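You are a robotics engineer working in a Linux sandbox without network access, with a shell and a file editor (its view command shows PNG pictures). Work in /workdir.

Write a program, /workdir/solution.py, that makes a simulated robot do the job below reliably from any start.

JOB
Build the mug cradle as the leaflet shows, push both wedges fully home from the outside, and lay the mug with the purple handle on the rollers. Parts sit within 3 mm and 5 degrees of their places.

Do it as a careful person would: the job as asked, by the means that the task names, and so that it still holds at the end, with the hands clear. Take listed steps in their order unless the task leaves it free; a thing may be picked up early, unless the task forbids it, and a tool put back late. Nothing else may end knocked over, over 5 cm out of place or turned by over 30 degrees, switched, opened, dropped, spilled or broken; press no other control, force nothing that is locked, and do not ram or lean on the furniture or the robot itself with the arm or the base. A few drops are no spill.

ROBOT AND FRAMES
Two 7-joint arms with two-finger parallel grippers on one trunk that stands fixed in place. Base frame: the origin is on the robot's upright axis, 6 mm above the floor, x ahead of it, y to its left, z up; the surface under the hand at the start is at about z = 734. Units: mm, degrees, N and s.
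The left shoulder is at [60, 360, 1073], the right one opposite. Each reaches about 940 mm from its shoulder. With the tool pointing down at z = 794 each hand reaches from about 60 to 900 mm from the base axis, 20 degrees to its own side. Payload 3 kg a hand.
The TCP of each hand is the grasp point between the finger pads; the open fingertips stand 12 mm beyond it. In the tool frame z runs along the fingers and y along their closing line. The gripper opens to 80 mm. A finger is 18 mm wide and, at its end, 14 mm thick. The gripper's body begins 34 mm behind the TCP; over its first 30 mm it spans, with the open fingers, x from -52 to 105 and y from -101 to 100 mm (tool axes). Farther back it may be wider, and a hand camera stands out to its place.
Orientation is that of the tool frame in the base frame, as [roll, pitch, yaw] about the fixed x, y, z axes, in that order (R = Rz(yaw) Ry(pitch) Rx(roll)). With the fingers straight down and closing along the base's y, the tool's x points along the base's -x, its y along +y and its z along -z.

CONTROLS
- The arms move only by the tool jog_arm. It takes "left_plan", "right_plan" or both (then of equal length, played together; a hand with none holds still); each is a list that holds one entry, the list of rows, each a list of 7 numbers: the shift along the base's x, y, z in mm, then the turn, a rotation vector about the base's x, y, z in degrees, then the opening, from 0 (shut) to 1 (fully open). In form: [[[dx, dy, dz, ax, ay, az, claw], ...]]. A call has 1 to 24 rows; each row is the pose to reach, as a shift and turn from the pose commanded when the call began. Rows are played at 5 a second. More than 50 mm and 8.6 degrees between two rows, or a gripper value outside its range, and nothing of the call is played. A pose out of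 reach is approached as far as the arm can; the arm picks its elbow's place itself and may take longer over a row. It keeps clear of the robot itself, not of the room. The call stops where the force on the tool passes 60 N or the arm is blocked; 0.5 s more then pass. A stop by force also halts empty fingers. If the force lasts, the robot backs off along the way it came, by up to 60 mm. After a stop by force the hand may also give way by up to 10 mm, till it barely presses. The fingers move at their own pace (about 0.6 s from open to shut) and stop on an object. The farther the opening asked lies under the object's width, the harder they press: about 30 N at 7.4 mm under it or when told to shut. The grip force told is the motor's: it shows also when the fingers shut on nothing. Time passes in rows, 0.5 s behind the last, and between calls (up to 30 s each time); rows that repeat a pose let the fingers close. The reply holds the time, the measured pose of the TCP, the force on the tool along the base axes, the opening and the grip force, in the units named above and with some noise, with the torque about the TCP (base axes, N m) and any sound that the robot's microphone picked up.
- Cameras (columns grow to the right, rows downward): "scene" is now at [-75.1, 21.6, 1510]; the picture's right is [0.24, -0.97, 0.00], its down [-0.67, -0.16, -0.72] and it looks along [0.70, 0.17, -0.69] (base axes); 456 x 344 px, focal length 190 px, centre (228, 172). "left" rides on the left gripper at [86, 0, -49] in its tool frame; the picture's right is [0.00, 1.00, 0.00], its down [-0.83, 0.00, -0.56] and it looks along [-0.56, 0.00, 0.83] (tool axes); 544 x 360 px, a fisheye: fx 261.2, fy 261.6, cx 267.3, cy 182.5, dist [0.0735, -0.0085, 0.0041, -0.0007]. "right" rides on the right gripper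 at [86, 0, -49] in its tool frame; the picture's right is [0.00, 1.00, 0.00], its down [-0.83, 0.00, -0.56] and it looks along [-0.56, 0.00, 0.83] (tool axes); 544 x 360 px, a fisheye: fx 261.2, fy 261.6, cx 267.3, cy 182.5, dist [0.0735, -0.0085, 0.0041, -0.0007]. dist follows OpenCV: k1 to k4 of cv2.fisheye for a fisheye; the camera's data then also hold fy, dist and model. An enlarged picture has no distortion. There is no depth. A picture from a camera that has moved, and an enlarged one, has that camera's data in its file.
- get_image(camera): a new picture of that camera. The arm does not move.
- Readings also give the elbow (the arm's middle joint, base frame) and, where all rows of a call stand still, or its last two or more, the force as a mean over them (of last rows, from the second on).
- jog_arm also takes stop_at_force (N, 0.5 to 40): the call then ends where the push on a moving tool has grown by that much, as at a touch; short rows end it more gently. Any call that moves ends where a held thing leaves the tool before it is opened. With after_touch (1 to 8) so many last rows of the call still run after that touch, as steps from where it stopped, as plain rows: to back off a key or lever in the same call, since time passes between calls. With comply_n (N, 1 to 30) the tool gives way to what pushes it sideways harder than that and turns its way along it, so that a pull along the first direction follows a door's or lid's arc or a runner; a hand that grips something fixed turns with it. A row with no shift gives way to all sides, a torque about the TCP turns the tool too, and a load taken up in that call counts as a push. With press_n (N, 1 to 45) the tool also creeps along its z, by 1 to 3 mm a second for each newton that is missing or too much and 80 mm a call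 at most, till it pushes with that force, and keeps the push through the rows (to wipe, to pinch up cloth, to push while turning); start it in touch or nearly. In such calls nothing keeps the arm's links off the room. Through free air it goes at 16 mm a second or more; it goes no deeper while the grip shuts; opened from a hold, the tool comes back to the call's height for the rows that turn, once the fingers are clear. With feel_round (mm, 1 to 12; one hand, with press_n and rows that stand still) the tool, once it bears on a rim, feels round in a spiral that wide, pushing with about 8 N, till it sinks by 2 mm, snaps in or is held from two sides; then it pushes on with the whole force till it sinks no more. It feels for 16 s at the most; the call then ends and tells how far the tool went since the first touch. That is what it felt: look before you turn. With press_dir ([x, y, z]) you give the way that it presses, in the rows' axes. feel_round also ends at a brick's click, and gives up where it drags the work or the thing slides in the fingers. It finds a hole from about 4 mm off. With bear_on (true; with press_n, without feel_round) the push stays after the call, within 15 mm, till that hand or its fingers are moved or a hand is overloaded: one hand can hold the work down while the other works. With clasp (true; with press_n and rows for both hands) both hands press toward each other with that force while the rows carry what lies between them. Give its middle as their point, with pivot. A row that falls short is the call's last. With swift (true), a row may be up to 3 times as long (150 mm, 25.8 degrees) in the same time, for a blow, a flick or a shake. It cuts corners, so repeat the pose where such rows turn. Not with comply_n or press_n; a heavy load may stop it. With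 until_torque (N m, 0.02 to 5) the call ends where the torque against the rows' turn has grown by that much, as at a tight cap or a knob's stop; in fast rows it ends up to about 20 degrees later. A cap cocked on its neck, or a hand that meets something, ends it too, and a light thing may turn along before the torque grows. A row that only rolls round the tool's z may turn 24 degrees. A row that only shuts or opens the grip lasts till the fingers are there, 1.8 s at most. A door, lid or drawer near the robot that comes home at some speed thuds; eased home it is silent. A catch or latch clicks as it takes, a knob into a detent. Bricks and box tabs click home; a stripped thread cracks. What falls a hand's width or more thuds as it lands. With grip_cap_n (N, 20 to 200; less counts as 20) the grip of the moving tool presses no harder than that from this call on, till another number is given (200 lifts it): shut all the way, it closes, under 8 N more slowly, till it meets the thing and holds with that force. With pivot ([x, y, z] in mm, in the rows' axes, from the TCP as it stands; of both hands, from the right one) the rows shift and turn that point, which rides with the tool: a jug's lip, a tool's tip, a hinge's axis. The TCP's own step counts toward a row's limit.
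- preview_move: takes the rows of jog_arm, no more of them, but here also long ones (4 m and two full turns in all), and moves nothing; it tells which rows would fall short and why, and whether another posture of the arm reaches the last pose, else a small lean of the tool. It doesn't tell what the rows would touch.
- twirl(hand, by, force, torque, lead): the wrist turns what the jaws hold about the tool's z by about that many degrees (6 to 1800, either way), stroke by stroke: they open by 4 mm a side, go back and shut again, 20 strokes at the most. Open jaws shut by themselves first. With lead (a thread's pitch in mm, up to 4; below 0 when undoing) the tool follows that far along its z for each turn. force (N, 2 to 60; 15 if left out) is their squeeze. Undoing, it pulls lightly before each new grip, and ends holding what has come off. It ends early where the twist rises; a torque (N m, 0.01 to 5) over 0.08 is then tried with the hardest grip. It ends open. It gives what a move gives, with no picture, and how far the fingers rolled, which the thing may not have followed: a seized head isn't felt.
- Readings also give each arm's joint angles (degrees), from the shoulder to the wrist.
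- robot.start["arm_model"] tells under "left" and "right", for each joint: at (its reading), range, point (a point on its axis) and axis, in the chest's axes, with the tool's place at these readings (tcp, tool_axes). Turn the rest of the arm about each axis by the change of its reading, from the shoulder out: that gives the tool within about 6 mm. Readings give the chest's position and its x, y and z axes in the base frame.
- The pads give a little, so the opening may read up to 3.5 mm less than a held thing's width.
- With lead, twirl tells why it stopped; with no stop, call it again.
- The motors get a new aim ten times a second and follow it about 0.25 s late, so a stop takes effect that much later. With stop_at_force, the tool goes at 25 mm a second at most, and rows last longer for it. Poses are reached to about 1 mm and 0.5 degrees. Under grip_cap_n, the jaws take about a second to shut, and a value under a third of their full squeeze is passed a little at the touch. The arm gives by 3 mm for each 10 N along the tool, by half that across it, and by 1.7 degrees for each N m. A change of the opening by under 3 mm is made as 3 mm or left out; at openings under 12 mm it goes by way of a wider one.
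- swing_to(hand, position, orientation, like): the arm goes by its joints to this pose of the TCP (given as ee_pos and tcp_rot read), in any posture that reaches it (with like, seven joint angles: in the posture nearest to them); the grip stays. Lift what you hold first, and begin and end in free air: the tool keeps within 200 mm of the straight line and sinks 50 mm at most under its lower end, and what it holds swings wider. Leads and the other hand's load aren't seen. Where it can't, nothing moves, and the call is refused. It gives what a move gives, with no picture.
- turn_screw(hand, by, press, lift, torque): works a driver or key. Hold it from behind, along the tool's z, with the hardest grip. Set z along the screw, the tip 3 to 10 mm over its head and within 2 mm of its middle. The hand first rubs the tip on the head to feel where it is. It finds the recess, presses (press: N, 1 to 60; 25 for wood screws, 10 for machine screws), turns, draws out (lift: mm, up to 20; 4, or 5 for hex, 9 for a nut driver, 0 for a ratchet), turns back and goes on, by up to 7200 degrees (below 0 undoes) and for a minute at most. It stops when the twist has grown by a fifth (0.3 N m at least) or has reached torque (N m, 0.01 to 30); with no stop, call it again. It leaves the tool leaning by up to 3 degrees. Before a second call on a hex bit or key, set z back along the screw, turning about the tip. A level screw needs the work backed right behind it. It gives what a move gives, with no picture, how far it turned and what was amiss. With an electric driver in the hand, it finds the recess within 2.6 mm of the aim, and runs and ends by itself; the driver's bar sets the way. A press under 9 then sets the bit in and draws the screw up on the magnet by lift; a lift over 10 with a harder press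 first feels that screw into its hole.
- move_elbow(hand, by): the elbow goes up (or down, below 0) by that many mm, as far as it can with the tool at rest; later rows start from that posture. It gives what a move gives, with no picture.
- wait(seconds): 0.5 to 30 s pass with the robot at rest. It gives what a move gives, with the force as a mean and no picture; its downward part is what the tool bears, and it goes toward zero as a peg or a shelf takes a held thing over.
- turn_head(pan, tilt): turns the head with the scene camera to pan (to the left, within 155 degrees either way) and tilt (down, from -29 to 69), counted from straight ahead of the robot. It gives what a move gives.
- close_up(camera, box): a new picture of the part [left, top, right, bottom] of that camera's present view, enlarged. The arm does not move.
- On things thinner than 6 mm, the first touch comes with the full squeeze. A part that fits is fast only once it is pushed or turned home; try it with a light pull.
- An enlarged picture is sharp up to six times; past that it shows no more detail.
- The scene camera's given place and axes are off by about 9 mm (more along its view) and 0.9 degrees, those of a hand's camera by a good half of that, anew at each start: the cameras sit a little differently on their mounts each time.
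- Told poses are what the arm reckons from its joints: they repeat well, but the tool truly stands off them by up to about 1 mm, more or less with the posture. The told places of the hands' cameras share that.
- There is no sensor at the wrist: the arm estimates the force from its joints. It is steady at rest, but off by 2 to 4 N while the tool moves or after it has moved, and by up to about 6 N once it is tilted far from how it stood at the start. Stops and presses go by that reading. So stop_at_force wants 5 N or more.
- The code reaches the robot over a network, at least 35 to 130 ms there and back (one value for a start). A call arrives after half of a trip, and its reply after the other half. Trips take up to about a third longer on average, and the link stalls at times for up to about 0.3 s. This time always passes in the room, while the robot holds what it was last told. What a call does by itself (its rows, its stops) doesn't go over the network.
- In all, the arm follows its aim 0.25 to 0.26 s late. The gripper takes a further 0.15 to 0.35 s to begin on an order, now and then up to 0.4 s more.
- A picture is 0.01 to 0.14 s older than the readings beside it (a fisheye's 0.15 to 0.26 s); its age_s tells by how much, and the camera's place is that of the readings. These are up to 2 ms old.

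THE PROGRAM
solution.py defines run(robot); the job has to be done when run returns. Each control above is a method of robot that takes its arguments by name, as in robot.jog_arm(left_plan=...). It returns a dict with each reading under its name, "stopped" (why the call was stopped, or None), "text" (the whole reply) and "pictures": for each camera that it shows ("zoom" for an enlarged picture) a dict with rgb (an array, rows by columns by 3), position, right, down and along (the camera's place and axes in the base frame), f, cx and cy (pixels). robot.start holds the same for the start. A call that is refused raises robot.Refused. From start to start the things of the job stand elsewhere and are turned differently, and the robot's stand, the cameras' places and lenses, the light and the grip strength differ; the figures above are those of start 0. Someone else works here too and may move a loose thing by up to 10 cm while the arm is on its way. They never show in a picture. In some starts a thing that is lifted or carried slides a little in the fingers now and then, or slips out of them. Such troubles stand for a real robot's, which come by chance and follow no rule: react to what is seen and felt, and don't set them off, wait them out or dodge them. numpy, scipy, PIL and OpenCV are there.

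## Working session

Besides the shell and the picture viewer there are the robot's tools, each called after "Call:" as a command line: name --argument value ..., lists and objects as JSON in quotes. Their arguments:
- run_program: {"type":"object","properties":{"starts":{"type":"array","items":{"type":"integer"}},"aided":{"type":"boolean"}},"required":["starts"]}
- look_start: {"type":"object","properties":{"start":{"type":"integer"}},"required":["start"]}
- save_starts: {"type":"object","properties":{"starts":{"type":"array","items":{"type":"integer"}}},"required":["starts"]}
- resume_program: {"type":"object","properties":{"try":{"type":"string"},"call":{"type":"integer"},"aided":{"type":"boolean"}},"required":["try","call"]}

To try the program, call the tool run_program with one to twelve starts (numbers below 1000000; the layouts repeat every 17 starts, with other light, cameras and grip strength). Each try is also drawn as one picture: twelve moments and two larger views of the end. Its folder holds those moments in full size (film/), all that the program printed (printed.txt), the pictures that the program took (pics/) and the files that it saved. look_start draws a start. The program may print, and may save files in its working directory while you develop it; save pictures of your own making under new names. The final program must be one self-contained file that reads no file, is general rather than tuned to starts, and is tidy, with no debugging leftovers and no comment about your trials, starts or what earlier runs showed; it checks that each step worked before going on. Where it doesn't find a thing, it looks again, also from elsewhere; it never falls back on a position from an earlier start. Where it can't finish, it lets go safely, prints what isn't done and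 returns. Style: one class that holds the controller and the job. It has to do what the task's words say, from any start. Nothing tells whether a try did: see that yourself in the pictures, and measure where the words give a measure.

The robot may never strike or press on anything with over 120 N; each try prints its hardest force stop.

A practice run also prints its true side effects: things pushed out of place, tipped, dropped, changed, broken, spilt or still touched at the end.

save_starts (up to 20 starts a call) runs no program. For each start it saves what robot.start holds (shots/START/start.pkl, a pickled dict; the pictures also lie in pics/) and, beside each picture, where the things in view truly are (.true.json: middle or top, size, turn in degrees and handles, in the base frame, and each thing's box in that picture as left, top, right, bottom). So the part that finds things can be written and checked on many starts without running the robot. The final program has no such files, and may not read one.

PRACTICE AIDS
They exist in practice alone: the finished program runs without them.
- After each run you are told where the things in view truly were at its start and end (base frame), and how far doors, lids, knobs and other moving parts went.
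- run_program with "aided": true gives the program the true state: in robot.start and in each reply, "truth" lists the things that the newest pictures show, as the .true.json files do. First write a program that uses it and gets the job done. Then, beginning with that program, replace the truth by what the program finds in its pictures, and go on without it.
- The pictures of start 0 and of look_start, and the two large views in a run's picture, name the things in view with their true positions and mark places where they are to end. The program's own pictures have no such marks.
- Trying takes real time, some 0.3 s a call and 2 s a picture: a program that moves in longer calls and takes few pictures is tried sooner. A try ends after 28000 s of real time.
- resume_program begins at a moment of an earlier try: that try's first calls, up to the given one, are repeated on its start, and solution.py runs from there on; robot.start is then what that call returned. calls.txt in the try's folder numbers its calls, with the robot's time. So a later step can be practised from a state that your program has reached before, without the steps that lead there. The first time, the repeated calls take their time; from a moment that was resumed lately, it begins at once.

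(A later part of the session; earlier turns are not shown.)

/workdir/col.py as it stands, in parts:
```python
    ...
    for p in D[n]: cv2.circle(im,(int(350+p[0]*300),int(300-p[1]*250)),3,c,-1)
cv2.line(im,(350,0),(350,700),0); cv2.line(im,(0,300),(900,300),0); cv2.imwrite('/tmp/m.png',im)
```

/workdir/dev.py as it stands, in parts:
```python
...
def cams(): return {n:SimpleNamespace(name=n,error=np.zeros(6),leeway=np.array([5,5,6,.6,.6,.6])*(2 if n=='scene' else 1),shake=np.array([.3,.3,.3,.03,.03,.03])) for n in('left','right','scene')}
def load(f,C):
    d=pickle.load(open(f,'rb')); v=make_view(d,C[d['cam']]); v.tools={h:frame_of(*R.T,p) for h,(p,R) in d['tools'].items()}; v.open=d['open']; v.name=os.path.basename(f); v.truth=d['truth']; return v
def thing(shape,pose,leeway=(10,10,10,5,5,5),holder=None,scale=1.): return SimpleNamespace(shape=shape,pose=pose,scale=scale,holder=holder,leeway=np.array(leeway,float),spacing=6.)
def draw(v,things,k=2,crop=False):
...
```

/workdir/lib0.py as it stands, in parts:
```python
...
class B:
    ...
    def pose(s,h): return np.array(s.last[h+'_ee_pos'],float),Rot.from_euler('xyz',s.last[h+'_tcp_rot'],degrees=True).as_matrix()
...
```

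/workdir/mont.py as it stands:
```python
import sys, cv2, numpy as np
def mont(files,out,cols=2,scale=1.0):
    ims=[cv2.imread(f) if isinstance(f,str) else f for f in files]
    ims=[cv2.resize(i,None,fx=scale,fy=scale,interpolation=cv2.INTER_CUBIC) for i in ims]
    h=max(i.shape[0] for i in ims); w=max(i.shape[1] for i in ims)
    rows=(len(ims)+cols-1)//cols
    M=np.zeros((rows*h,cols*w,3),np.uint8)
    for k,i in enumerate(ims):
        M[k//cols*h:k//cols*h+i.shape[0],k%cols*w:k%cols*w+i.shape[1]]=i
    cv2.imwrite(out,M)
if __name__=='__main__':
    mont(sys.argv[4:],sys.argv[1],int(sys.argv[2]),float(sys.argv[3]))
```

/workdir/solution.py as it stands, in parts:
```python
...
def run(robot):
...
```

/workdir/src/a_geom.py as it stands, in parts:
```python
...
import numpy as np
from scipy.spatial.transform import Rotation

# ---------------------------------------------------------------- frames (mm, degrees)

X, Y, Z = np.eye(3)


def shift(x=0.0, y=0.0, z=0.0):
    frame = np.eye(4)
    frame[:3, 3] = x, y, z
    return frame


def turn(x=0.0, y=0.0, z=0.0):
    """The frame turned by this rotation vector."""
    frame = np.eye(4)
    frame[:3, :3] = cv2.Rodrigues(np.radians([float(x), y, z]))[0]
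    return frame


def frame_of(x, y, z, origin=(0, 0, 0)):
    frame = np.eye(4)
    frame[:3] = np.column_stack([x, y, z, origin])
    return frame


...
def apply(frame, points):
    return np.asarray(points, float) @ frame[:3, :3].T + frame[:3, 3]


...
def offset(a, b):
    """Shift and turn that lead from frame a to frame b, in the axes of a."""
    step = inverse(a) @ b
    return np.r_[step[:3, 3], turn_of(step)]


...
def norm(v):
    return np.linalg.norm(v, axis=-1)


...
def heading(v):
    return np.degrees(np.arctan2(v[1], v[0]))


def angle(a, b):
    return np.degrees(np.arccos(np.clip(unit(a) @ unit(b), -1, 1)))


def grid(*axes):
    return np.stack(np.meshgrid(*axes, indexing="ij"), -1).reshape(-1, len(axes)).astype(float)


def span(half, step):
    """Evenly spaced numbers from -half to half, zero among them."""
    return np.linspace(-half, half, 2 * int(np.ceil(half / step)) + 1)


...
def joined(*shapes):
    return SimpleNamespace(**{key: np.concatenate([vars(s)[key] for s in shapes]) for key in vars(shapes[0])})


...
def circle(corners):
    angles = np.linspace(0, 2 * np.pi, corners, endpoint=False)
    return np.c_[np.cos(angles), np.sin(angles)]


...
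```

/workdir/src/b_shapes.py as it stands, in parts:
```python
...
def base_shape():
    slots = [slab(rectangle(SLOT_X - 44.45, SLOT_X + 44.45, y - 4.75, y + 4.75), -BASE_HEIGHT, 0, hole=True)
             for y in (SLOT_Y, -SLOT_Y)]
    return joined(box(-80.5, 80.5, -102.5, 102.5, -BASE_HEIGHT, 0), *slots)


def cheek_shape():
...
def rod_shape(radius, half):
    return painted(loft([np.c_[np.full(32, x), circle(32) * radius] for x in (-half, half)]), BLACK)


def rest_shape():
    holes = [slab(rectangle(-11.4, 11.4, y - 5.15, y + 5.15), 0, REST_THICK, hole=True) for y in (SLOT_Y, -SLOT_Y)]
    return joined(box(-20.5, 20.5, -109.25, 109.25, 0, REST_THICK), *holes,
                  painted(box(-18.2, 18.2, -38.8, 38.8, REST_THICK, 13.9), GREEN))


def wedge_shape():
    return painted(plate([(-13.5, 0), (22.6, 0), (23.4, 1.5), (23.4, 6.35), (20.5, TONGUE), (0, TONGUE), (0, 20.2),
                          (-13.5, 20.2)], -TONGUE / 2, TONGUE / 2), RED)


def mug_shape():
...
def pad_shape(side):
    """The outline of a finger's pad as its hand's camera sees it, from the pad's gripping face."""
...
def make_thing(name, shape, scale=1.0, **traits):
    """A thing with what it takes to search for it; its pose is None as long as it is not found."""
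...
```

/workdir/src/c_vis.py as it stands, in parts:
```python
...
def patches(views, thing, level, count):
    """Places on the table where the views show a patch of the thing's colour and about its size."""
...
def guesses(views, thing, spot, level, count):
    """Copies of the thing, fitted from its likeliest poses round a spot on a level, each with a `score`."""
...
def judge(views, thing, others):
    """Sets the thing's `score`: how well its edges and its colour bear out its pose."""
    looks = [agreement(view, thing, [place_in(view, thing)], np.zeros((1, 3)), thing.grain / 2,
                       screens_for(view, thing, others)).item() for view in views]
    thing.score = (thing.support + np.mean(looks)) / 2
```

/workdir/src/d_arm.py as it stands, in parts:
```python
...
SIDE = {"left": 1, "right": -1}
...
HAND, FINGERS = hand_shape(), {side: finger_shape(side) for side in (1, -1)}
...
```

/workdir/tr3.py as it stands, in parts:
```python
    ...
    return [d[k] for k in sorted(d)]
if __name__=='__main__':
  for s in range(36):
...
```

```bash
cd /workdir && cat > src/e_kit.py <<'EOF'
# ---------------------------------------------------------------- the kit

def pinches(point, across, toward, width, depth, swings, cost=0.0):
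    """Grips that close along `across` on a point of a thing. The fingers come along `toward`, swung about
    their closing line by each of `swings`, and their foremost corner goes `depth` past the point."""
    grips = []
    for swing, way in grid(swings, [1, -1]):
        sine, cosine = np.sin(np.radians(abs(swing))), np.cos(np.radians(swing))
        inset = np.interp(abs(swing), [0, 30], [8.75, min(0.7 * depth, 8.75)])
        on_pad = np.array([(inset - 8.75) * np.sign(swing) * way, 0, 12 - (depth - inset * sine) / cosine])
        axes = frame_of(np.cross(across * way, toward), across * way, toward)
        grips.append(SimpleNamespace(pose=shift(*point) @ turn(*across * swing) @ axes @ shift(*-on_pad),
                                     width=width, cost=cost + (swing / 45) ** 2))
    return grips


def make_base():
    return make_thing("base", base_shape(), yaws=span(42, 3), spread=48, grain=4.0,
                      leeway=np.array([20, 20, 20, 0.05, 0.05, 5]))


def make_rack(k):
    """The slotted block with both cheeks standing in it."""
    block, places = box(-58.5, 58.5, -48.75, 48.75, 0, 16), [(0.7, y, 17.9) for y in (29, -29)]
    cheeks = [cheek_shape() for _ in places]
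    for cheek, place in zip(cheeks, places):
        cheek.edges[:, :2] += place
        cheek.triangles += place
    return make_thing("slotted block", joined(block, *cheeks), k, solid=block, places=np.array(places) * k,
                      yaws=span(40, 4), colour_height=35, spread=60, leeway=np.array([10, 10, 1, 0.3, 0.3, 5]))


def make_cheek(k):
    grips = pinches([POST_X * k, 0, 97 * k], Y, -Z, 2 * CHEEK_HALF * k, 13, span(45, 15))
    for side in (1, -1):
        grips += pinches([POST_X * k, 0, 58 * k], X, side * Y, 29.2 * k, 3, [-50, -40, -26, 0, 26, 40, 50], 2)
    return make_thing("cheek", cheek_shape(), k, grips=grips, stances=[turn(x=90), turn(x=-90), turn()],
                      lays=[(turn(x=90), 0), (turn(x=-90), 0)], levels=[0, 8, 18], spread=54)


def make_roller(k):
    rubber = rod_shape(ROLLER_RADIUS, ROLLER_HALF)
    grips = [grip for along, roll in grid(span(30, 15), span(12, 12)) for grip in pinches(
        [along, 0, 0], apply(turn(x=roll), Y), apply(turn(x=roll), -Z), 2 * ROLLER_RADIUS * k,
        7.5 - 0.15 * abs(roll), span(45, 15), (along / 30) ** 2 + abs(roll) / 8)]
    return make_thing("roller", rubber, k, solid=joined(rubber, rod_shape(AXLE_RADIUS, AXLE_HALF)), grips=grips,
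                      lays=[(turn(), 0)], yaws=np.arange(-90, 90, 6), levels=[-12, 0, 5, 19], colour=BLACK,
                      spread=33)


def make_rest(k):
    grips = [grip for along in span(25, 25) for grip in pinches(
        [0, along, REST_THICK / 2 * k], X, -Z, 41 * k, 2.5, span(20, 10), abs(along) / 25)]
    return make_thing("hand rest", rest_shape(), k, grips=grips, lays=[(turn(), 0)], yaws=np.arange(-90, 90, 3),
                      stances=[turn(x=lean) for lean in (0, 20, -20)], levels=[-12, 0, 19], colour=GREEN,
                      spread=30)


def make_wedge(k):
    grips = [grip for x, cost in ((-7.5, 0), (-12.5, 0.2), (-15.5, 1)) for grip in pinches(
        [x * k, 0, 14 * k], Y, -Z, TONGUE * k, 6.5, span(30, 15), cost)]
    for side in (1, -1):
        grips += pinches([-6.75 * k, 0, 18.5 * k], X, side * Y, 13.5 * k, 2.6,
                         -side * np.array([0, 20, 26, 33, 40, 45, 50]), 1)
        grips += pinches([-6.75 * k, 2.5 * side, 15 * k], X, -Z, 13.5 * k, 4.5, span(30, 15), 1.5)
    leans = [turn(y=y) @ turn(x=x) for x in (0, 90, -90) for y in (0, 28, -28)]
    return make_thing("wedge", wedge_shape(), k, grips=grips, yaws=np.arange(0, 360, 15), levels=[-12, -6, 0, 7, 19],
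                      stances=leans + [turn(x=x) for x in (60, -60, 120, -120)] + [turn(y=-90), turn(y=150)],
                      lays=[(turn(x=lean), (lean / 10) ** 2) for lean in span(18, 6)], colour=RED,
                      colour_height=5, spread=12, grain=1.5, leeway=np.array([10, 10, 10, 20, 20, 20.0]))


def make_mug(k):
    grips = []
    for out in circle(12)[2:-1]:
        grips += pinches([*out * 38.2 * k, 84 * k], np.r_[out, 0], -Z, 5, 12, span(45, 15))
    for lean in span(24, 8):
        grips += pinches([76.5 * k, 0, 45 * k], apply(turn(z=lean), Y), apply(turn(z=lean), -X), 13 * k, 15,
                         [0, -20, -35, -45, -55], 0.5 + (lean / 16) ** 2)
    return make_thing("mug", mug_shape(), k, grips=grips, lays=[(turn(), 0)], yaws=np.arange(0, 360, 10),
                      stances=[turn(), *(turn(x=roll) @ turn(y=-90) for roll in (115, -115))],
                      levels=[-12, 0], colour=PURPLE, colour_height=70, spread=54)


EOF
sed -i 's/\[a-d\]_/[a-z]_/' dev.py && python3 - <<'EOF'
d=open('/workdir/dev.py').read()
d=d.replace("def thing(shape,pose,leeway=(10,10,10,5,5,5),holder=None,scale=1.): return SimpleNamespace(shape=shape,pose=pose,scale=scale,holder=holder,leeway=np.array(leeway,float),spacing=6.)",
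"def thing(shape,pose,leeway=(10,10,10,5,5,5),holder=None,scale=1.): return make_thing('x',shape,scale,pose=pose,holder=holder,leeway=np.array(leeway,float))")
d=d.replace("v.truth=d['truth']; return v","v.truth=d['truth']; v.screens=[s for h in v.tools for s in hand_screens(v.tools[h],v.open[h])]; return v")
open('/workdir/dev.py','w').write(d)
EOF
cat >> src/d_arm.py <<'EOF'


def hand_screens(pose, opening):
    return [(HAND, pose, 1.0)] + [(FINGERS[side], pose @ shift(y=side * opening / 2), 1.0) for side in FINGERS]


EOF
cat > t1.py <<'EOF'
from dev import *
def tru(T,name,c):
    L=[t for t in T if name in t['name']]; return min(L,key=lambda t:norm(np.array(t['centre'])-c))
def mid(t): return apply(t.pose,t.middle*t.scale)
def setup(d,verbose=True):
    C=cams(); V=[load(f,C) for f in sorted(glob.glob(d+'/v*.pkl'))]; T=[t for v in V for t in v.truth]
    by=lambda tag:[v for v in V if tag in v.name]
    pads=[thing(pad_shape(s),shift(y=s*V[0].open[h]/2),(.05,.15,.05,.02,.02,.02),h) for h in SIDE for s in(1,-1)]
    t0=time.time()
    for v in by('pad'): v.screens=[]
    for h in SIDE: fit([v for v in by('pad') if v.camera.name==h],[p for p in pads if p.holder==h],calibrate=True,reaches=(12,8,5,3,1.5,.8,.4))
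    e0={h:C[h].error.copy() for h in SIDE}
    base=make_base(); over=by('over'); G=[]
    for spot in patches(over,base,746,6): G+=guesses(over,base,spot,746,1)
    sc=[round(float(g.score),2) for g in G]; base=max(G,key=lambda g:g.score); b0=mid(base)-tru(T,'base',mid(base))['centre']
    fit(over+by('pad'),[base]+pads,calibrate=True,rescale=True,reaches=(10,7,5,3))
    b1=mid(base)-tru(T,'base',mid(base))['centre']
    fit(by('cal')+by('pad'),[base]+pads,calibrate=True,rescale=True,reaches=(8,5,3,1.5,.8,.5))
    t=tru(T,'base',mid(base))
    if verbose: print(d[-7:],'pads',np.array([p.support for p in pads]),sc,b0.round(),b1.round(),'->',mid(base)-t['centre'],'k %.1f/%d sup %.2f'%(base.scale*205,t['size'][0],base.support),'%.1fs'%(time.time()-t0),'\n     ',*[C[h].error for h in SIDE])
    return C,V,T,by,base
if __name__=='__main__':
  for d in sorted(glob.glob('runs/014_start*')): setup(d)
EOF
python3 t1.py
```

```text
Traceback (most recent call last):
  File "/workdir/t1.py", line 23, in <module>
    for d in sorted(glob.glob('runs/014_start*')): setup(d)
                                                   ~~~~~^^^
  File "/workdir/t1.py", line 14, in setup
    for spot in patches(over,base,746,6): G+=guesses(over,base,spot,746,1)
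                ~~~~~~~^^^^^^^^^^^^^^^^^
  File "/workdir/src/c_vis.py", line 260, in patches
    xs, ys = (np.arange(*limits, 3.0) for limits in WORK_AREA)
                                                    ^^^^^^^^^
NameError: name 'WORK_AREA' is not defined
```

```bash
cd /workdir && python3 - <<'EOF'
a=open('src/a_geom.py').read()
a=a.replace('''Rotation

# ----''','''Rotation

TABLE_LEVEL = 734.0  # roughly; the true level is measured
WORK_AREA = (440, 1000), (-560, 620)  # limits in x and y of what the arms can work on

# ----''',1)
open('src/a_geom.py','w').write(a)
EOF
python3 t1.py
```

```text
_start1 pads [1.   1.   1.   0.98] [0.64, 0.25, 0.28, 0.65, 0.26, 0.29] [ 5. -2.  1.] [ 3. -1.  4.] -> [ 0.93 -0.37 -0.6 ] k 207.4/207 sup 0.80 2.3s 
      [-1.53  0.03 -5.71  0.52  0.32 -0.18] [-0.9  -0.75 -0.79 -0.28  0.28 -0.11]
start10 pads [1.   0.98 1.   1.  ] [0.31, 0.25, 0.46, 0.24, 0.32, 0.46] [ 21.   2. -12.] [14.  0. -5.] -> [11.44  1.35  9.97] k 201.3/208 sup 0.42 2.3s 
      [ 0.32  1.31  4.53 -1.65  0.04 -0.08] [ 0.63  1.36  5.2  -1.67  0.52 -0.12]
start11 pads [1.   0.99 0.92 1.  ] [0.55, 0.31, 0.25, 0.34, 0.22, 0.31] [ 14.  -8. -12.] [ 4. -2. -7.] -> [-0.98 -0.04  0.56] k 194.7/195 sup 0.87 2.5s 
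      [-5.22 -3.63 -1.05 -0.41  0.3  -0.25] [ 6.02 -1.57  1.37  0.44  0.18  0.07]
start12 pads [0.73 0.36 1.   0.91] [0.23, 0.24, 0.26, 0.22, 0.54, 0.52] [ 12.  15. -12.] [ 15.  10. -16.] -> [10.93  6.64 -9.93] k 206.9/198 sup 0.38 2.3s 
      [ 1.79  3.22  4.39 -0.2  -1.66  0.43] [-0.01  3.68  5.93 -0.11  0.03  1.08]
start13 pads [0.4 1.  1.  1. ] [0.27, 0.23, 0.23, 0.24, 0.27, 0.51] [10.  5. -7.] [ 3.  3. -4.] -> [-0.9   0.49  0.34] k 207.5/208 sup 0.76 2.4s 
      [ 2.46  4.42 -7.26  0.23  0.3   0.02] [-1.92  2.14 -0.01  0.09  0.36  0.12]
start14 pads [1.   1.   0.96 1.  ] [0.71, 0.27, 0.29, 0.71, 0.33, 0.27] [ 4. -2. -0.] [ 1. -1.  0.] -> [ 1.06 -0.89 -1.  ] k 205.6/204 sup 0.86 2.3s 
      [4.16 3.21 1.29 0.31 0.42 0.35] [ 2.67 -1.85  0.53  0.41  0.4   0.66]
start16 pads [0.87 1.   1.   0.87] [0.57, 0.57, 0.3, 0.44, 0.2, 0.56] [13. -3. -9.] [ 3.  0. -4.] -> [-0.72  0.03  0.91] k 200.6/201 sup 0.81 2.2s 
      [ 4.75 -0.6  -4.66 -0.01 -0.32 -0.21] [-6.92  0.44  2.18 -0.07  0.77 -0.58]
_start2 pads [1.   0.92 1.   1.  ] [0.53, 0.53, 0.22, 0.26, 0.29, 0.25] [15.  0. -9.] [ 4. -1. -0.] -> [0.4  0.02 0.07] k 209.2/209 sup 0.83 2.4s 
      [-1.16 -1.07 -0.14  0.04  0.27 -0.08] [ 5.9  -2.05 -5.21  0.24 -0.19  0.39]
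start24 pads [1.   1.   0.93 0.97] [0.64, 0.35, 0.34, 0.29, 0.52, 0.35] [ 3. -3.  4.] [-0. -1.  0.] -> [-0.77 -1.1   0.81] k 199.4/200 sup 0.82 2.4s 
      [ 3.09  0.74  1.91 -0.01  0.43  0.1 ] [ 2.95  1.6  -2.76  0.21  0.29 -0.31]
start26 pads [0.93 1.   1.   1.  ] [0.69, 0.32, 0.28, 0.66, 0.33, 0.28] [ 7. -1. -1.] [ 1.  0. -1.] -> [ 0.71 -1.37  0.32] k 201.7/201 sup 0.90 2.2s 
      [ 4.74  3.58  5.15  0.13 -0.22  0.25] [-0.89  2.61  2.47 -0.15 -0.2  -0.54]
_start3 pads [1.   0.93 1.   1.  ] [0.56, 0.56, 0.54, 0.26, 0.54, 0.54] [ 15.  11. -13.] [ 5.  3. -5.] -> [-0.25  0.52  0.1 ] k 196.7/196 sup 0.88 1.9s 
      [-3.58  2.97 -0.57  0.05  0.06 -0.17] [-0.36  4.41  0.22  0.11  0.21 -0.27]
_start4 pads [1.   0.92 0.91 1.  ] [0.26, 0.25, 0.22, 0.51, 0.25, 0.28] [ 5.  7. -1.] [0. 0. 3.] -> [-0.2  -0.19 -0.24] k 209.8/210 sup 0.88 2.3s 
      [-3.36 -3.34 -2.31  0.35 -0.18  0.  ] [ 0.87 -5.13 -5.82 -0.16 -0.46 -0.31]
```

```bash
cd /workdir && sed -i 's/yaws=span(42, 3), spread=48, grain=4.0,/yaws=span(42, 3), levels=span(24, 6), spread=48, grain=4.0,/' src/e_kit.py && python3 - <<'EOF'
t=open('t1.py').read()
t=t.replace("""    for h in SIDE: fit([v for v in by('pad') if v.camera.name==h],[p for p in pads if p.holder==h],calibrate=True,reaches=(12,8,5,3,1.5,.8,.4))
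""","""    for h in SIDE:
        P=[p for p in pads if p.holder==h]
        for g in sorted(grid(*[span(5,5)]*3),key=norm):
            C[h].error=np.r_[g,0,0,0]
            fit([v for v in by('pad') if v.camera.name==h],P,calibrate=True,reaches=(8,5,3,1.5,.8,.4))
            if min(p.support for p in P)>.8: break
""")
t=t.replace("if __name__=='__main__':\n  for d in sorted(glob.glob('runs/014_start*')): setup(d)","""
def best(views,th,spot,level,others,n=8):
    G=guesses(views,th,spot,level,n)
    for g in G:
        g.s0=g.score; fit(views,[g],others,reaches=(2*g.grain,3,1.5,.8)); judge(views,g,others)
    return sorted(G,key=lambda g:-g.score)
def rep(g,T,name,ax=2):
    t=tru(T,name,mid(g)); return f"{name[:5]} {mid(g)-t['centre']} yaw {heading(g.pose[:3,0]):.0f}/{t['yaw']:.0f} tilt {angle(g.pose[:3,2],Z):.0f}/{t['tilt']} s0 {g.s0:.2f} sup {g.support:.2f} sc {g.score:.2f}"
if __name__=='__main__':
  for d in sorted(glob.glob('runs/014_start*')):
    C,V,T,by,base=setup(d,False); k=base.scale; level=base.pose[2,3]-BASE_HEIGHT*k; over=by('over'); print(d[-7:],'base',round(base.support,2))
    for mk,name,n in((make_rack,'block',1),(make_rest,'hand rest',1),(make_roller,'rubber',2),(make_mug,'purple',1),(make_wedge,'wedge',2)):
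        t0=time.time(); th=mk(k); G=[]; S=patches(over,th,level,5)
        for spot in S: G+=best(over,th,spot,level,[base],2)[:1]
        G.sort(key=lambda g:-g.score); K=[]
        for g in G:
            if all(norm(mid(g)-mid(o))>20 for o in K): K.append(g)
        for g in K[:n]:
            try: print('   ',rep(g,T,name),len(S),[round(float(o.score),2) for o in K[n:]],'%.1fs'%(time.time()-t0))
            except ValueError: print('    no truth',name,g.score)
""")
open('t1.py','w').write(t)
EOF
python3 t1.py
```

```text
_start1 base 0.8
    block [-13.35  -0.74  54.31] yaw 2/-88 tilt 0/0 s0 0.46 sup 0.89 sc 0.68 5 [0.31, 0.28, 0.27, 0.24] 5.8s
    hand  [-0.26 -1.37 -2.4 ] yaw 4/-86 tilt 1/0 s0 0.47 sup 0.91 sc 0.73 5 [] 9.5s
    rubbe [ 1.04 -0.83 -2.42] yaw 3/-177 tilt 1/31 s0 0.53 sup 0.98 sc 0.76 5 [0.64, 0.6] 6.0s
    rubbe [ 0.83 -0.85 -2.42] yaw 2/2 tilt 0/3 s0 0.52 sup 0.95 sc 0.73 5 [0.64, 0.6] 6.0s
    purpl [-0.47  3.25 -8.68] yaw 73/-115 tilt 1/0 s0 0.45 sup 0.81 sc 0.63 1 [] 2.4s
    wedge [-0.33 -1.01 -0.06] yaw 24/-157 tilt 27/31 s0 0.37 sup 0.95 sc 0.80 5 [] 12.6s
    wedge [-0.96 -0.93 -0.43] yaw -1/179 tilt 2/0 s0 0.49 sup 0.95 sc 0.74 5 [] 12.6s
start10 base 0.9
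    block [-13.46   0.27  56.56] yaw 1/-89 tilt 0/0 s0 0.43 sup 0.91 sc 0.67 5 [0.3, 0.24, 0.23, 0.21] 5.5s
    hand  [-0.38 -0.11 -0.1 ] yaw 3/-87 tilt 0/0 s0 0.56 sup 0.77 sc 0.66 5 [] 10.4s
    rubbe [0.41 0.4  0.01] yaw 0/1 tilt 1/0 s0 0.50 sup 1.00 sc 0.74 5 [0.43, 0.38] 6.0s
    rubbe [-0.52  0.41  0.13] yaw 8/-172 tilt 2/23 s0 0.47 sup 0.97 sc 0.71 5 [0.43, 0.38] 6.0s
    purpl [-1.28 -0.05  0.42] yaw -112/68 tilt 1/0 s0 0.32 sup 0.89 sc 0.59 3 [0.56] 7.5s
    wedge [-0.42 -2.68 -2.27] yaw 80/-99 tilt 151/0 s0 0.45 sup 1.00 sc 0.77 5 [] 11.6s
    wedge [-0.31  1.19  1.63] yaw 135/-37 tilt 28/27 s0 0.45 sup 1.00 sc 0.77 5 [] 11.6s
start11 base 0.28
    block [-0.24 -4.28 28.24] yaw 3/-86 tilt 0/0 s0 0.32 sup 0.62 sc 0.47 5 [0.3, 0.27, 0.25] 5.8s
    hand  [ -1.95 -11.75 -10.19] yaw 8/-84 tilt 8/0 s0 0.44 sup 0.58 sc 0.50 5 [0.43] 10.1s
    rubbe [ 23.74  10.46 -36.25] yaw 4/4 tilt 1/0 s0 0.50 sup 0.93 sc 0.71 5 [0.41, 0.25, 0.12] 6.0s
    rubbe [ 192.99 -369.59  -31.47] yaw 6/4 tilt 0/0 s0 0.32 sup 0.71 sc 0.49 5 [0.41, 0.25, 0.12] 6.0s
    purpl [ 19.37  12.14 -38.45] yaw -156/24 tilt 2/0 s0 0.25 sup 0.65 sc 0.44 2 [0.43] 4.8s
    wedge [-5.93 -3.86  3.31] yaw 67/-114 tilt 76/90 s0 0.49 sup 0.88 sc 0.70 5 [0.46] 12.4s
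    wedge [  1.65  23.47 -42.71] yaw -17/161 tilt 118/0 s0 0.33 sup 0.68 sc 0.51 5 [0.46] 12.4s
start12 base 0.87
    block [-12.24  -2.18  53.38] yaw 7/-83 tilt 0/0 s0 0.49 sup 0.94 sc 0.73 5 [0.33, 0.33, 0.3, 0.24] 5.8s
    hand  [ 0.28 -0.49  0.42] yaw 9/-81 tilt 0/0 s0 0.53 sup 0.88 sc 0.76 5 [] 9.4s
    rubbe [ 0.08 -0.69  1.3 ] yaw 9/-171 tilt 1/0 s0 0.44 sup 0.94 sc 0.74 5 [0.4] 5.5s
    rubbe [0.75 0.09 0.54] yaw 7/7 tilt 1/4 s0 0.61 sup 0.90 sc 0.73 5 [0.4] 5.5s
    purpl [-10.44  19.68  -0.89] yaw 64/176 tilt 1/0 s0 0.36 sup 0.86 sc 0.60 2 [0.37] 4.4s
    wedge [-0.39 -1.65  5.51] yaw -105/76 tilt 4/0 s0 0.65 sup 1.00 sc 0.87 5 [] 12.0s
    wedge [ 1.32  1.45 -3.85] yaw 98/99 tilt 32/0 s0 0.55 sup 0.94 sc 0.77 5 [] 12.0s
start13 base 0.9
    block [-14.34  -0.6   55.87] yaw 6/-85 tilt 0/0 s0 0.44 sup 0.81 sc 0.64 5 [0.38, 0.3, 0.28, 0.25] 6.1s
    hand  [-0.31  0.58 -0.42] yaw 7/-83 tilt 0/0 s0 0.66 sup 0.84 sc 0.74 5 [] 10.0s
    rubbe [ 0.25  0.61 -1.16] yaw 5/5 tilt 1/3 s0 0.60 sup 0.97 sc 0.77 5 [0.65, 0.31] 6.0s
    rubbe [ 0.17  0.49 -1.01] yaw 6/5 tilt 1/3 s0 0.58 sup 0.97 sc 0.74 5 [0.65, 0.31] 6.0s
    purpl [-1.83  0.77 -2.13] yaw 49/-133 tilt 1/0 s0 0.34 sup 0.82 sc 0.55 1 [] 2.0s
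    wedge [-0.36  0.49  0.15] yaw -127/50 tilt 21/27 s0 0.48 sup 1.00 sc 0.81 5 [] 12.1s
    wedge [-1.09 -0.29  0.52] yaw 9/-171 tilt 2/0 s0 0.55 sup 0.91 sc 0.75 5 [] 12.1s
start14 base 0.86
    block [-11.87  -0.88  53.73] yaw -0/-90 tilt 0/0 s0 0.40 sup 0.80 sc 0.61 5 [0.28, 0.25, 0.25, 0.23] 5.7s
    hand  [ 0.39 -1.56 -1.65] yaw 2/-88 tilt 1/0 s0 0.44 sup 0.87 sc 0.71 5 [] 10.3s
    rubbe [ 0.35 -2.68 -1.46] yaw -1/0 tilt 1/0 s0 0.58 sup 0.98 sc 0.75 5 [0.52] 6.2s
    rubbe [ 194.62 -345.88  -18.76] yaw 4/0 tilt 1/0 s0 0.34 sup 0.62 sc 0.52 5 [0.52] 6.2s
    purpl [15.57 41.05 -8.17] yaw 50/99 tilt 1/0 s0 0.34 sup 0.73 sc 0.50 1 [] 2.3s
    wedge [-0.81 -1.59 -0.23] yaw 67/-119 tilt 9/0 s0 0.40 sup 1.00 sc 0.74 5 [] 12.8s
    wedge [ 0.81 -1.73 -0.54] yaw -10/170 tilt 4/0 s0 0.36 sup 0.94 sc 0.65 5 [] 12.8s
start16 base 0.81
    block [-14.81  -0.05  54.71] yaw -1/-91 tilt 0/0 s0 0.44 sup 0.90 sc 0.67 5 [0.33, 0.31, 0.24, 0.23] 6.7s
    hand  [-1.54 -0.7   0.48] yaw 1/-89 tilt 1/0 s0 0.60 sup 0.86 sc 0.76 5 [0.51] 10.1s
    rubbe [ 0.64  0.01 -0.52] yaw -1/-1 tilt 1/4 s0 0.55 sup 0.97 sc 0.74 5 [0.47, 0.42] 6.1s
    rubbe [103.06 -15.11 -14.29] yaw 78/-1 tilt 6/4 s0 0.42 sup 0.61 sc 0.51 5 [0.47, 0.42] 6.1s
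    purpl [-2.8  -1.15 -0.41] yaw 78/-103 tilt 1/0 s0 0.46 sup 0.91 sc 0.67 1 [] 2.4s
    wedge [-2.61 -0.7   0.55] yaw -87/97 tilt 7/0 s0 0.54 sup 1.00 sc 0.81 5 [] 11.8s
    wedge [-3.21 -1.    4.43] yaw 151/-36 tilt 19/0 s0 0.46 sup 0.93 sc 0.70 5 [] 11.8s
_start2 base 0.83
    block [-12.78   0.69  56.15] yaw -2/-92 tilt 0/0 s0 0.47 sup 0.89 sc 0.69 5 [0.3, 0.28, 0.25, 0.23] 5.6s
    hand  [-0.44  0.47  0.05] yaw 0/-90 tilt 1/0 s0 0.54 sup 0.89 sc 0.72 5 [] 10.0s
    rubbe [-0.98  0.28  0.14] yaw -2/-2 tilt 1/0 s0 0.57 sup 0.98 sc 0.76 5 [0.58, 0.33, 0.25] 5.7s
    rubbe [ 25.68   0.54 -19.28] yaw -2/-2 tilt 1/0 s0 0.44 sup 0.90 sc 0.69 5 [0.58, 0.33, 0.25] 5.7s
    purpl [ 2.66 -1.17  0.04] yaw 58/-114 tilt 2/0 s0 0.46 sup 0.82 sc 0.61 1 [] 2.2s
    wedge [ 0.32 -0.98 -1.23] yaw 77/-105 tilt 6/0 s0 0.72 sup 1.00 sc 0.86 5 [] 11.1s
    wedge [-0.22  0.74  0.91] yaw -107/74 tilt 84/90 s0 0.58 sup 0.91 sc 0.76 5 [] 11.1s
start24 base 0.83
    block [-12.96   0.03  53.82] yaw -6/-96 tilt 0/0 s0 0.44 sup 0.87 sc 0.66 5 [0.31, 0.3, 0.3, 0.26] 5.8s
    hand  [-0.22 -0.82  0.68] yaw -4/-94 tilt 0/0 s0 0.60 sup 0.86 sc 0.72 5 [] 8.6s
    rubbe [ 0.33 -2.61  0.23] yaw -6/-6 tilt 1/4 s0 0.60 sup 1.00 sc 0.78 5 [0.16] 5.7s
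    rubbe [-0.18 -1.38  0.15] yaw -6/-6 tilt 1/4 s0 0.62 sup 0.93 sc 0.77 5 [0.16] 5.7s
    purpl [-7.06 17.98 -1.37] yaw 52/169 tilt 1/0 s0 0.36 sup 0.83 sc 0.60 1 [] 2.1s
    wedge [ 0.17 -1.76 -0.81] yaw 109/-76 tilt 14/0 s0 0.63 sup 1.00 sc 0.85 5 [] 11.3s
    wedge [-0.24 -0.93  0.67] yaw 113/-67 tilt 5/0 s0 0.53 sup 1.00 sc 0.83 5 [] 11.3s
start26 base 0.9
    block [-11.89  -1.19  53.72] yaw 4/-86 tilt 0/0 s0 0.51 sup 0.95 sc 0.74 5 [0.31, 0.31, 0.3, 0.3] 6.1s
    hand  [ 0.51 -1.19 -0.94] yaw 6/-84 tilt 0/0 s0 0.42 sup 0.91 sc 0.74 5 [] 9.9s
    rubbe [ 0.8  -1.65 -0.35] yaw 4/4 tilt 0/0 s0 0.63 sup 0.98 sc 0.79 5 [0.56, 0.52] 6.3s
    rubbe [ 218.59 -392.79  -16.05] yaw -87/4 tilt 1/0 s0 0.33 sup 0.82 sc 0.57 5 [0.56, 0.52] 6.3s
    purpl [ 1.96  3.31 -7.99] yaw 165/-15 tilt 1/0 s0 0.38 sup 0.86 sc 0.64 2 [0.59] 4.3s
    wedge [-0.21 -1.05 -0.24] yaw 171/-9 tilt 2/0 s0 0.52 sup 0.91 sc 0.73 5 [0.57] 11.9s
    wedge [ 304.12 -431.85   -5.48] yaw -39/-9 tilt 28/0 s0 0.38 sup 1.00 sc 0.68 5 [0.57] 11.9s
_start3 base 0.88
    block [-12.17  -0.41  53.98] yaw -3/-93 tilt 0/0 s0 0.46 sup 0.90 sc 0.67 5 [0.34, 0.26, 0.26] 5.9s
    hand  [ 0.3  -1.27  1.24] yaw -1/-91 tilt 1/0 s0 0.45 sup 0.90 sc 0.73 5 [] 10.4s
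    rubbe [-1.56 -1.36  3.41] yaw -3/-3 tilt 0/1 s0 0.54 sup 0.89 sc 0.73 5 [0.12] 5.9s
    rubbe [-3.06 -0.05  3.7 ] yaw -7/-7 tilt 0/0 s0 0.50 sup 0.79 sc 0.65 5 [0.12] 5.9s
    purpl [ 15.13 -10.27   4.75] yaw 30/-100 tilt 11/12 s0 0.41 sup 0.88 sc 0.64 1 [] 2.3s
    wedge [ 0.08 -0.75  2.75] yaw 50/-131 tilt 5/0 s0 0.54 sup 0.95 sc 0.78 5 [] 12.5s
    wedge [-0.52 -0.42  2.59] yaw 140/-41 tilt 4/0 s0 0.62 sup 0.86 sc 0.78 5 [] 12.5s
_start4 base 0.87
    block [-13.91  -0.73  56.58] yaw 7/-83 tilt 0/0 s0 0.46 sup 0.87 sc 0.66 5 [0.3, 0.3, 0.29, 0.26] 5.9s
    hand  [-0.   -0.37  0.15] yaw 9/-81 tilt 0/0 s0 0.52 sup 0.92 sc 0.74 5 [] 10.1s
    rubbe [ 213.26 -361.66    0.62] yaw -73/7 tilt 2/0 s0 0.32 sup 0.53 sc 0.48 5 [0.38, 0.12] 6.0s
    rubbe [ -9.6  502.81  -5.69] yaw -40/7 tilt 3/0 s0 0.35 sup 0.50 sc 0.43 5 [0.38, 0.12] 6.0s
    purpl [ 3.68 27.46  2.7 ] yaw 31/127 tilt 1/0 s0 0.33 sup 0.80 sc 0.52 2 [0.34] 4.7s
    wedge [-0.38  0.85  0.43] yaw -115/67 tilt 5/0 s0 0.59 sup 1.00 sc 0.76 5 [0.49] 12.1s
    wedge [ 0.65 -1.05 -0.81] yaw -58/121 tilt 85/90 s0 0.46 sup 0.96 sc 0.70 5 [0.49] 12.1s
```

```bash
cd /workdir && cat > t2.py <<'EOF'
from t1 import *
import cProfile,pstats
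def main(ds):
  ims=[]
  for d in ds:
    C,V,T,by,base=setup(d,False); k=base.scale; level=base.pose[2,3]-BASE_HEIGHT*k; print(d[-7:],'base',round(base.support,2))
    if base.support<.6: continue
    for mk,name,tag in((make_mug,'purple','purp'),(make_wedge,'wedge','wedg')):
      vs=by(tag)
      for i in range(0,len(vs),2):
        t0=time.time(); th=mk(k); S=patches(vs[i:i+2],th,level,1)
        G=best(vs[i:i+2],th,S[0],level,[base],8)
        print('   ',rep(G[0],T,name),[(round(float(o.score),2),int(norm(offset(G[0].pose,o.pose)[3:]))) for o in G[1:] if norm(offset(G[0].pose,o.pose)[3:])>6][:3],'%.1fs'%(time.time()-t0))
        ims+=[cv2.resize(draw(v,[G[0]],1,True),(200,200)) for v in vs[i:i+2]]
  mont(ims,'/tmp/m.png',10)
cProfile.run("main(sorted(glob.glob('runs/014_start*')))",'/tmp/p'); pstats.Stats('/tmp/p').sort_stats('tottime').print_stats(10)
EOF
python3 t2.py | cut -c1-170
```

```text
_start1 base 0.8
    purpl [ 0.47  0.11 -0.96] yaw 65/-115 tilt 0/0 s0 0.50 sup 0.92 sc 0.78 [(0.7, 85), (0.7, 93), (0.69, 75)] 2.3s
    wedge [-0.26  0.86  0.11] yaw -0/179 tilt 0/0 s0 0.71 sup 1.00 sc 0.90 [(0.48, 89), (0.48, 179), (0.47, 114)] 2.0s
    wedge [ 0.21 -0.31  0.5 ] yaw 23/-157 tilt 30/31 s0 0.56 sup 1.00 sc 0.88 [(0.5, 89), (0.5, 179), (0.49, 89)] 2.0s
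start10 base 0.9
    purpl [ 1.   -0.23  1.13] yaw -112/68 tilt 0/0 s0 0.58 sup 0.98 sc 0.84 [(0.77, 101), (0.75, 96), (0.75, 108)] 2.2s
    wedge [0.37 0.6  1.36] yaw 142/-37 tilt 26/27 s0 0.54 sup 1.00 sc 0.88 [(0.54, 179), (0.5, 90), (0.47, 17)] 1.9s
    wedge [ 0.85 -0.81  0.56] yaw 81/-99 tilt 0/0 s0 0.56 sup 1.00 sc 0.90 [(0.59, 90), (0.54, 34), (0.49, 91)] 1.9s
start11 base 0.28
start12 base 0.87
    purpl [0.32 0.46 1.58] yaw -4/176 tilt 0/0 s0 0.49 sup 0.99 sc 0.80 [(0.74, 15), (0.7, 10), (0.69, 21)] 2.2s
    wedge [ 0.67 -0.01  0.1 ] yaw -104/76 tilt 0/0 s0 0.78 sup 1.00 sc 0.92 [(0.75, 9), (0.62, 115), (0.56, 114)] 2.0s
    wedge [-0.13 -0.87  0.27] yaw -81/99 tilt 1/0 s0 0.64 sup 0.99 sc 0.91 [(0.63, 109), (0.58, 89), (0.57, 90)] 1.9s
start13 base 0.9
    purpl [-0.61  0.39  0.59] yaw 48/-133 tilt 0/0 s0 0.57 sup 0.92 sc 0.76 [(0.73, 76), (0.71, 67), (0.69, 87)] 2.3s
    wedge [-0.6   0.43 -0.87] yaw -130/50 tilt 26/27 s0 0.46 sup 0.96 sc 0.88 [(0.64, 178), (0.62, 178), (0.51, 176)] 2.0s
    wedge [ 0.54 -0.58 -0.41] yaw 9/-171 tilt 0/0 s0 0.50 sup 0.98 sc 0.87 [(0.46, 90), (0.45, 15), (0.4, 21)] 2.0s
start14 base 0.86
    purpl [ 0.96  0.98 -0.29] yaw -81/99 tilt 0/0 s0 0.59 sup 0.92 sc 0.78 [(0.71, 73), (0.69, 82), (0.69, 53)] 2.3s
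    wedge [ 2.06  0.32 -1.83] yaw -10/170 tilt 1/0 s0 0.32 sup 0.55 sc 0.46 [(0.28, 21), (0.28, 178), (0.26, 20)] 2.0s
    wedge [ 1.2  -1.34 -0.77] yaw 61/-119 tilt 0/0 s0 0.74 sup 0.94 sc 0.86 [(0.63, 89), (0.63, 89), (0.55, 179)] 2.0s
start16 base 0.81
    purpl [-0.27  0.65  1.81] yaw 78/-103 tilt 0/0 s0 0.58 sup 0.92 sc 0.79 [(0.71, 108), (0.7, 100), (0.69, 91)] 2.3s
    wedge [0.01 1.22 0.24] yaw -83/97 tilt 0/0 s0 0.50 sup 0.98 sc 0.89 [(0.57, 89), (0.56, 89), (0.48, 93)] 2.0s
    wedge [-1.4   0.15  0.82] yaw 144/-36 tilt 0/0 s0 0.60 sup 1.00 sc 0.91 [(0.63, 90), (0.63, 90), (0.46, 128)] 1.9s
_start2 base 0.83
    purpl [-0.34 -0.52 -0.06] yaw 66/-114 tilt 0/0 s0 0.49 sup 0.95 sc 0.80 [(0.73, 90), (0.72, 94), (0.69, 78)] 2.3s
    wedge [-0.94  0.15  0.56] yaw -107/74 tilt 91/90 s0 0.62 sup 1.00 sc 0.81 [(0.62, 26), (0.52, 33), (0.45, 36)] 2.0s
    wedge [0.05 0.34 0.74] yaw 75/-105 tilt 0/0 s0 0.76 sup 0.99 sc 0.90 [(0.58, 89), (0.58, 12), (0.51, 108)] 2.1s
start24 base 0.83
    purpl [-0.1  -1.37  1.51] yaw -11/169 tilt 0/0 s0 0.48 sup 0.95 sc 0.76 [(0.69, 13), (0.68, 10), (0.68, 10)] 2.3s
    wedge [-0.16 -0.75  1.07] yaw 113/-67 tilt 0/0 s0 0.56 sup 1.00 sc 0.91 [(0.6, 177), (0.59, 90), (0.57, 90)] 2.0s
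    wedge [-0.13 -2.21  0.81] yaw 104/-76 tilt 1/0 s0 0.73 sup 1.00 sc 0.91 [(0.6, 114), (0.56, 90), (0.54, 109)] 2.0s
start26 base 0.9
    purpl [ 0.21 -0.88  0.09] yaw 165/-15 tilt 0/0 s0 0.48 sup 0.94 sc 0.80 [(0.71, 177), (0.71, 166), (0.7, 174)] 2.2s
    wedge [ 1.   -1.8   0.41] yaw -164/17 tilt 0/0 s0 0.80 sup 0.98 sc 0.92 [(0.65, 179), (0.59, 89), (0.57, 19)] 1.9s
    wedge [-0.1  -0.53  0.74] yaw 171/-9 tilt 1/0 s0 0.62 sup 1.00 sc 0.92 [(0.59, 177), (0.56, 178), (0.56, 177)] 1.9s
_start3 base 0.88
    purpl [ 0.55  0.18 -1.11] yaw 80/-100 tilt 10/12 s0 0.37 sup 0.58 sc 0.58 [(0.45, 87), (0.42, 101), (0.37, 121)] 2.2s
    wedge [-1.5  -0.13 -0.66] yaw 50/-131 tilt 0/0 s0 0.50 sup 0.99 sc 0.89 [(0.52, 131), (0.51, 89), (0.47, 95)] 1.9s
    wedge [-0.2  -0.69  0.55] yaw 138/-41 tilt 0/0 s0 0.53 sup 1.00 sc 0.92 [(0.64, 90), (0.63, 90), (0.54, 129)] 1.9s
_start4 base 0.87
    purpl [ 0.2  -0.21 -0.43] yaw -53/127 tilt 0/0 s0 0.51 sup 0.96 sc 0.83 [(0.76, 42), (0.75, 48), (0.73, 18)] 2.2s
    wedge [0.46 0.54 0.3 ] yaw -113/67 tilt 0/0 s0 0.66 sup 1.00 sc 0.92 [(0.71, 14), (0.71, 8), (0.6, 113)] 2.0s
    wedge [-0.93 -1.07  1.22] yaw -59/121 tilt 90/90 s0 0.59 sup 0.99 sc 0.88 [(0.66, 27), (0.55, 88), (0.52, 94)] 2.0s
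Mon Jan  4 07:51:08 2027    /tmp/p

         40137014 function calls (40136895 primitive calls) in 123.213 seconds

   Ordered by: internal time
   List reduced from 426 to 10 due to restriction <10>

   ncalls  tottime  percall  cumtime  percall filename:lineno(function)
      738   32.486    0.044   88.842    0.120 /workdir/src/c_vis.py:236(agreement)
  1412767   20.084    0.000   20.084    0.000 {method 'reduce' of 'numpy.ufunc' objects}
    44406    7.260    0.000    7.260    0.000 {remap}
    32034    5.008    0.000   16.159    0.001 /workdir/src/c_vis.py:66(hidden)
    32034    3.719    0.000   34.417    0.001 /workdir/src/c_vis.py:86(outline)
   307207    2.954    0.000   16.181    0.000 /workdir/src/c_vis.py:20(project)
   656790    2.828    0.000    2.950    0.000 /workdir/src/a_geom.py:38(apply)
   441056    2.767    0.000    2.767    0.000 {Rodrigues}
    27708    2.453    0.000    2.453    0.000 {method 'take' of 'numpy.ndarray' objects}
```

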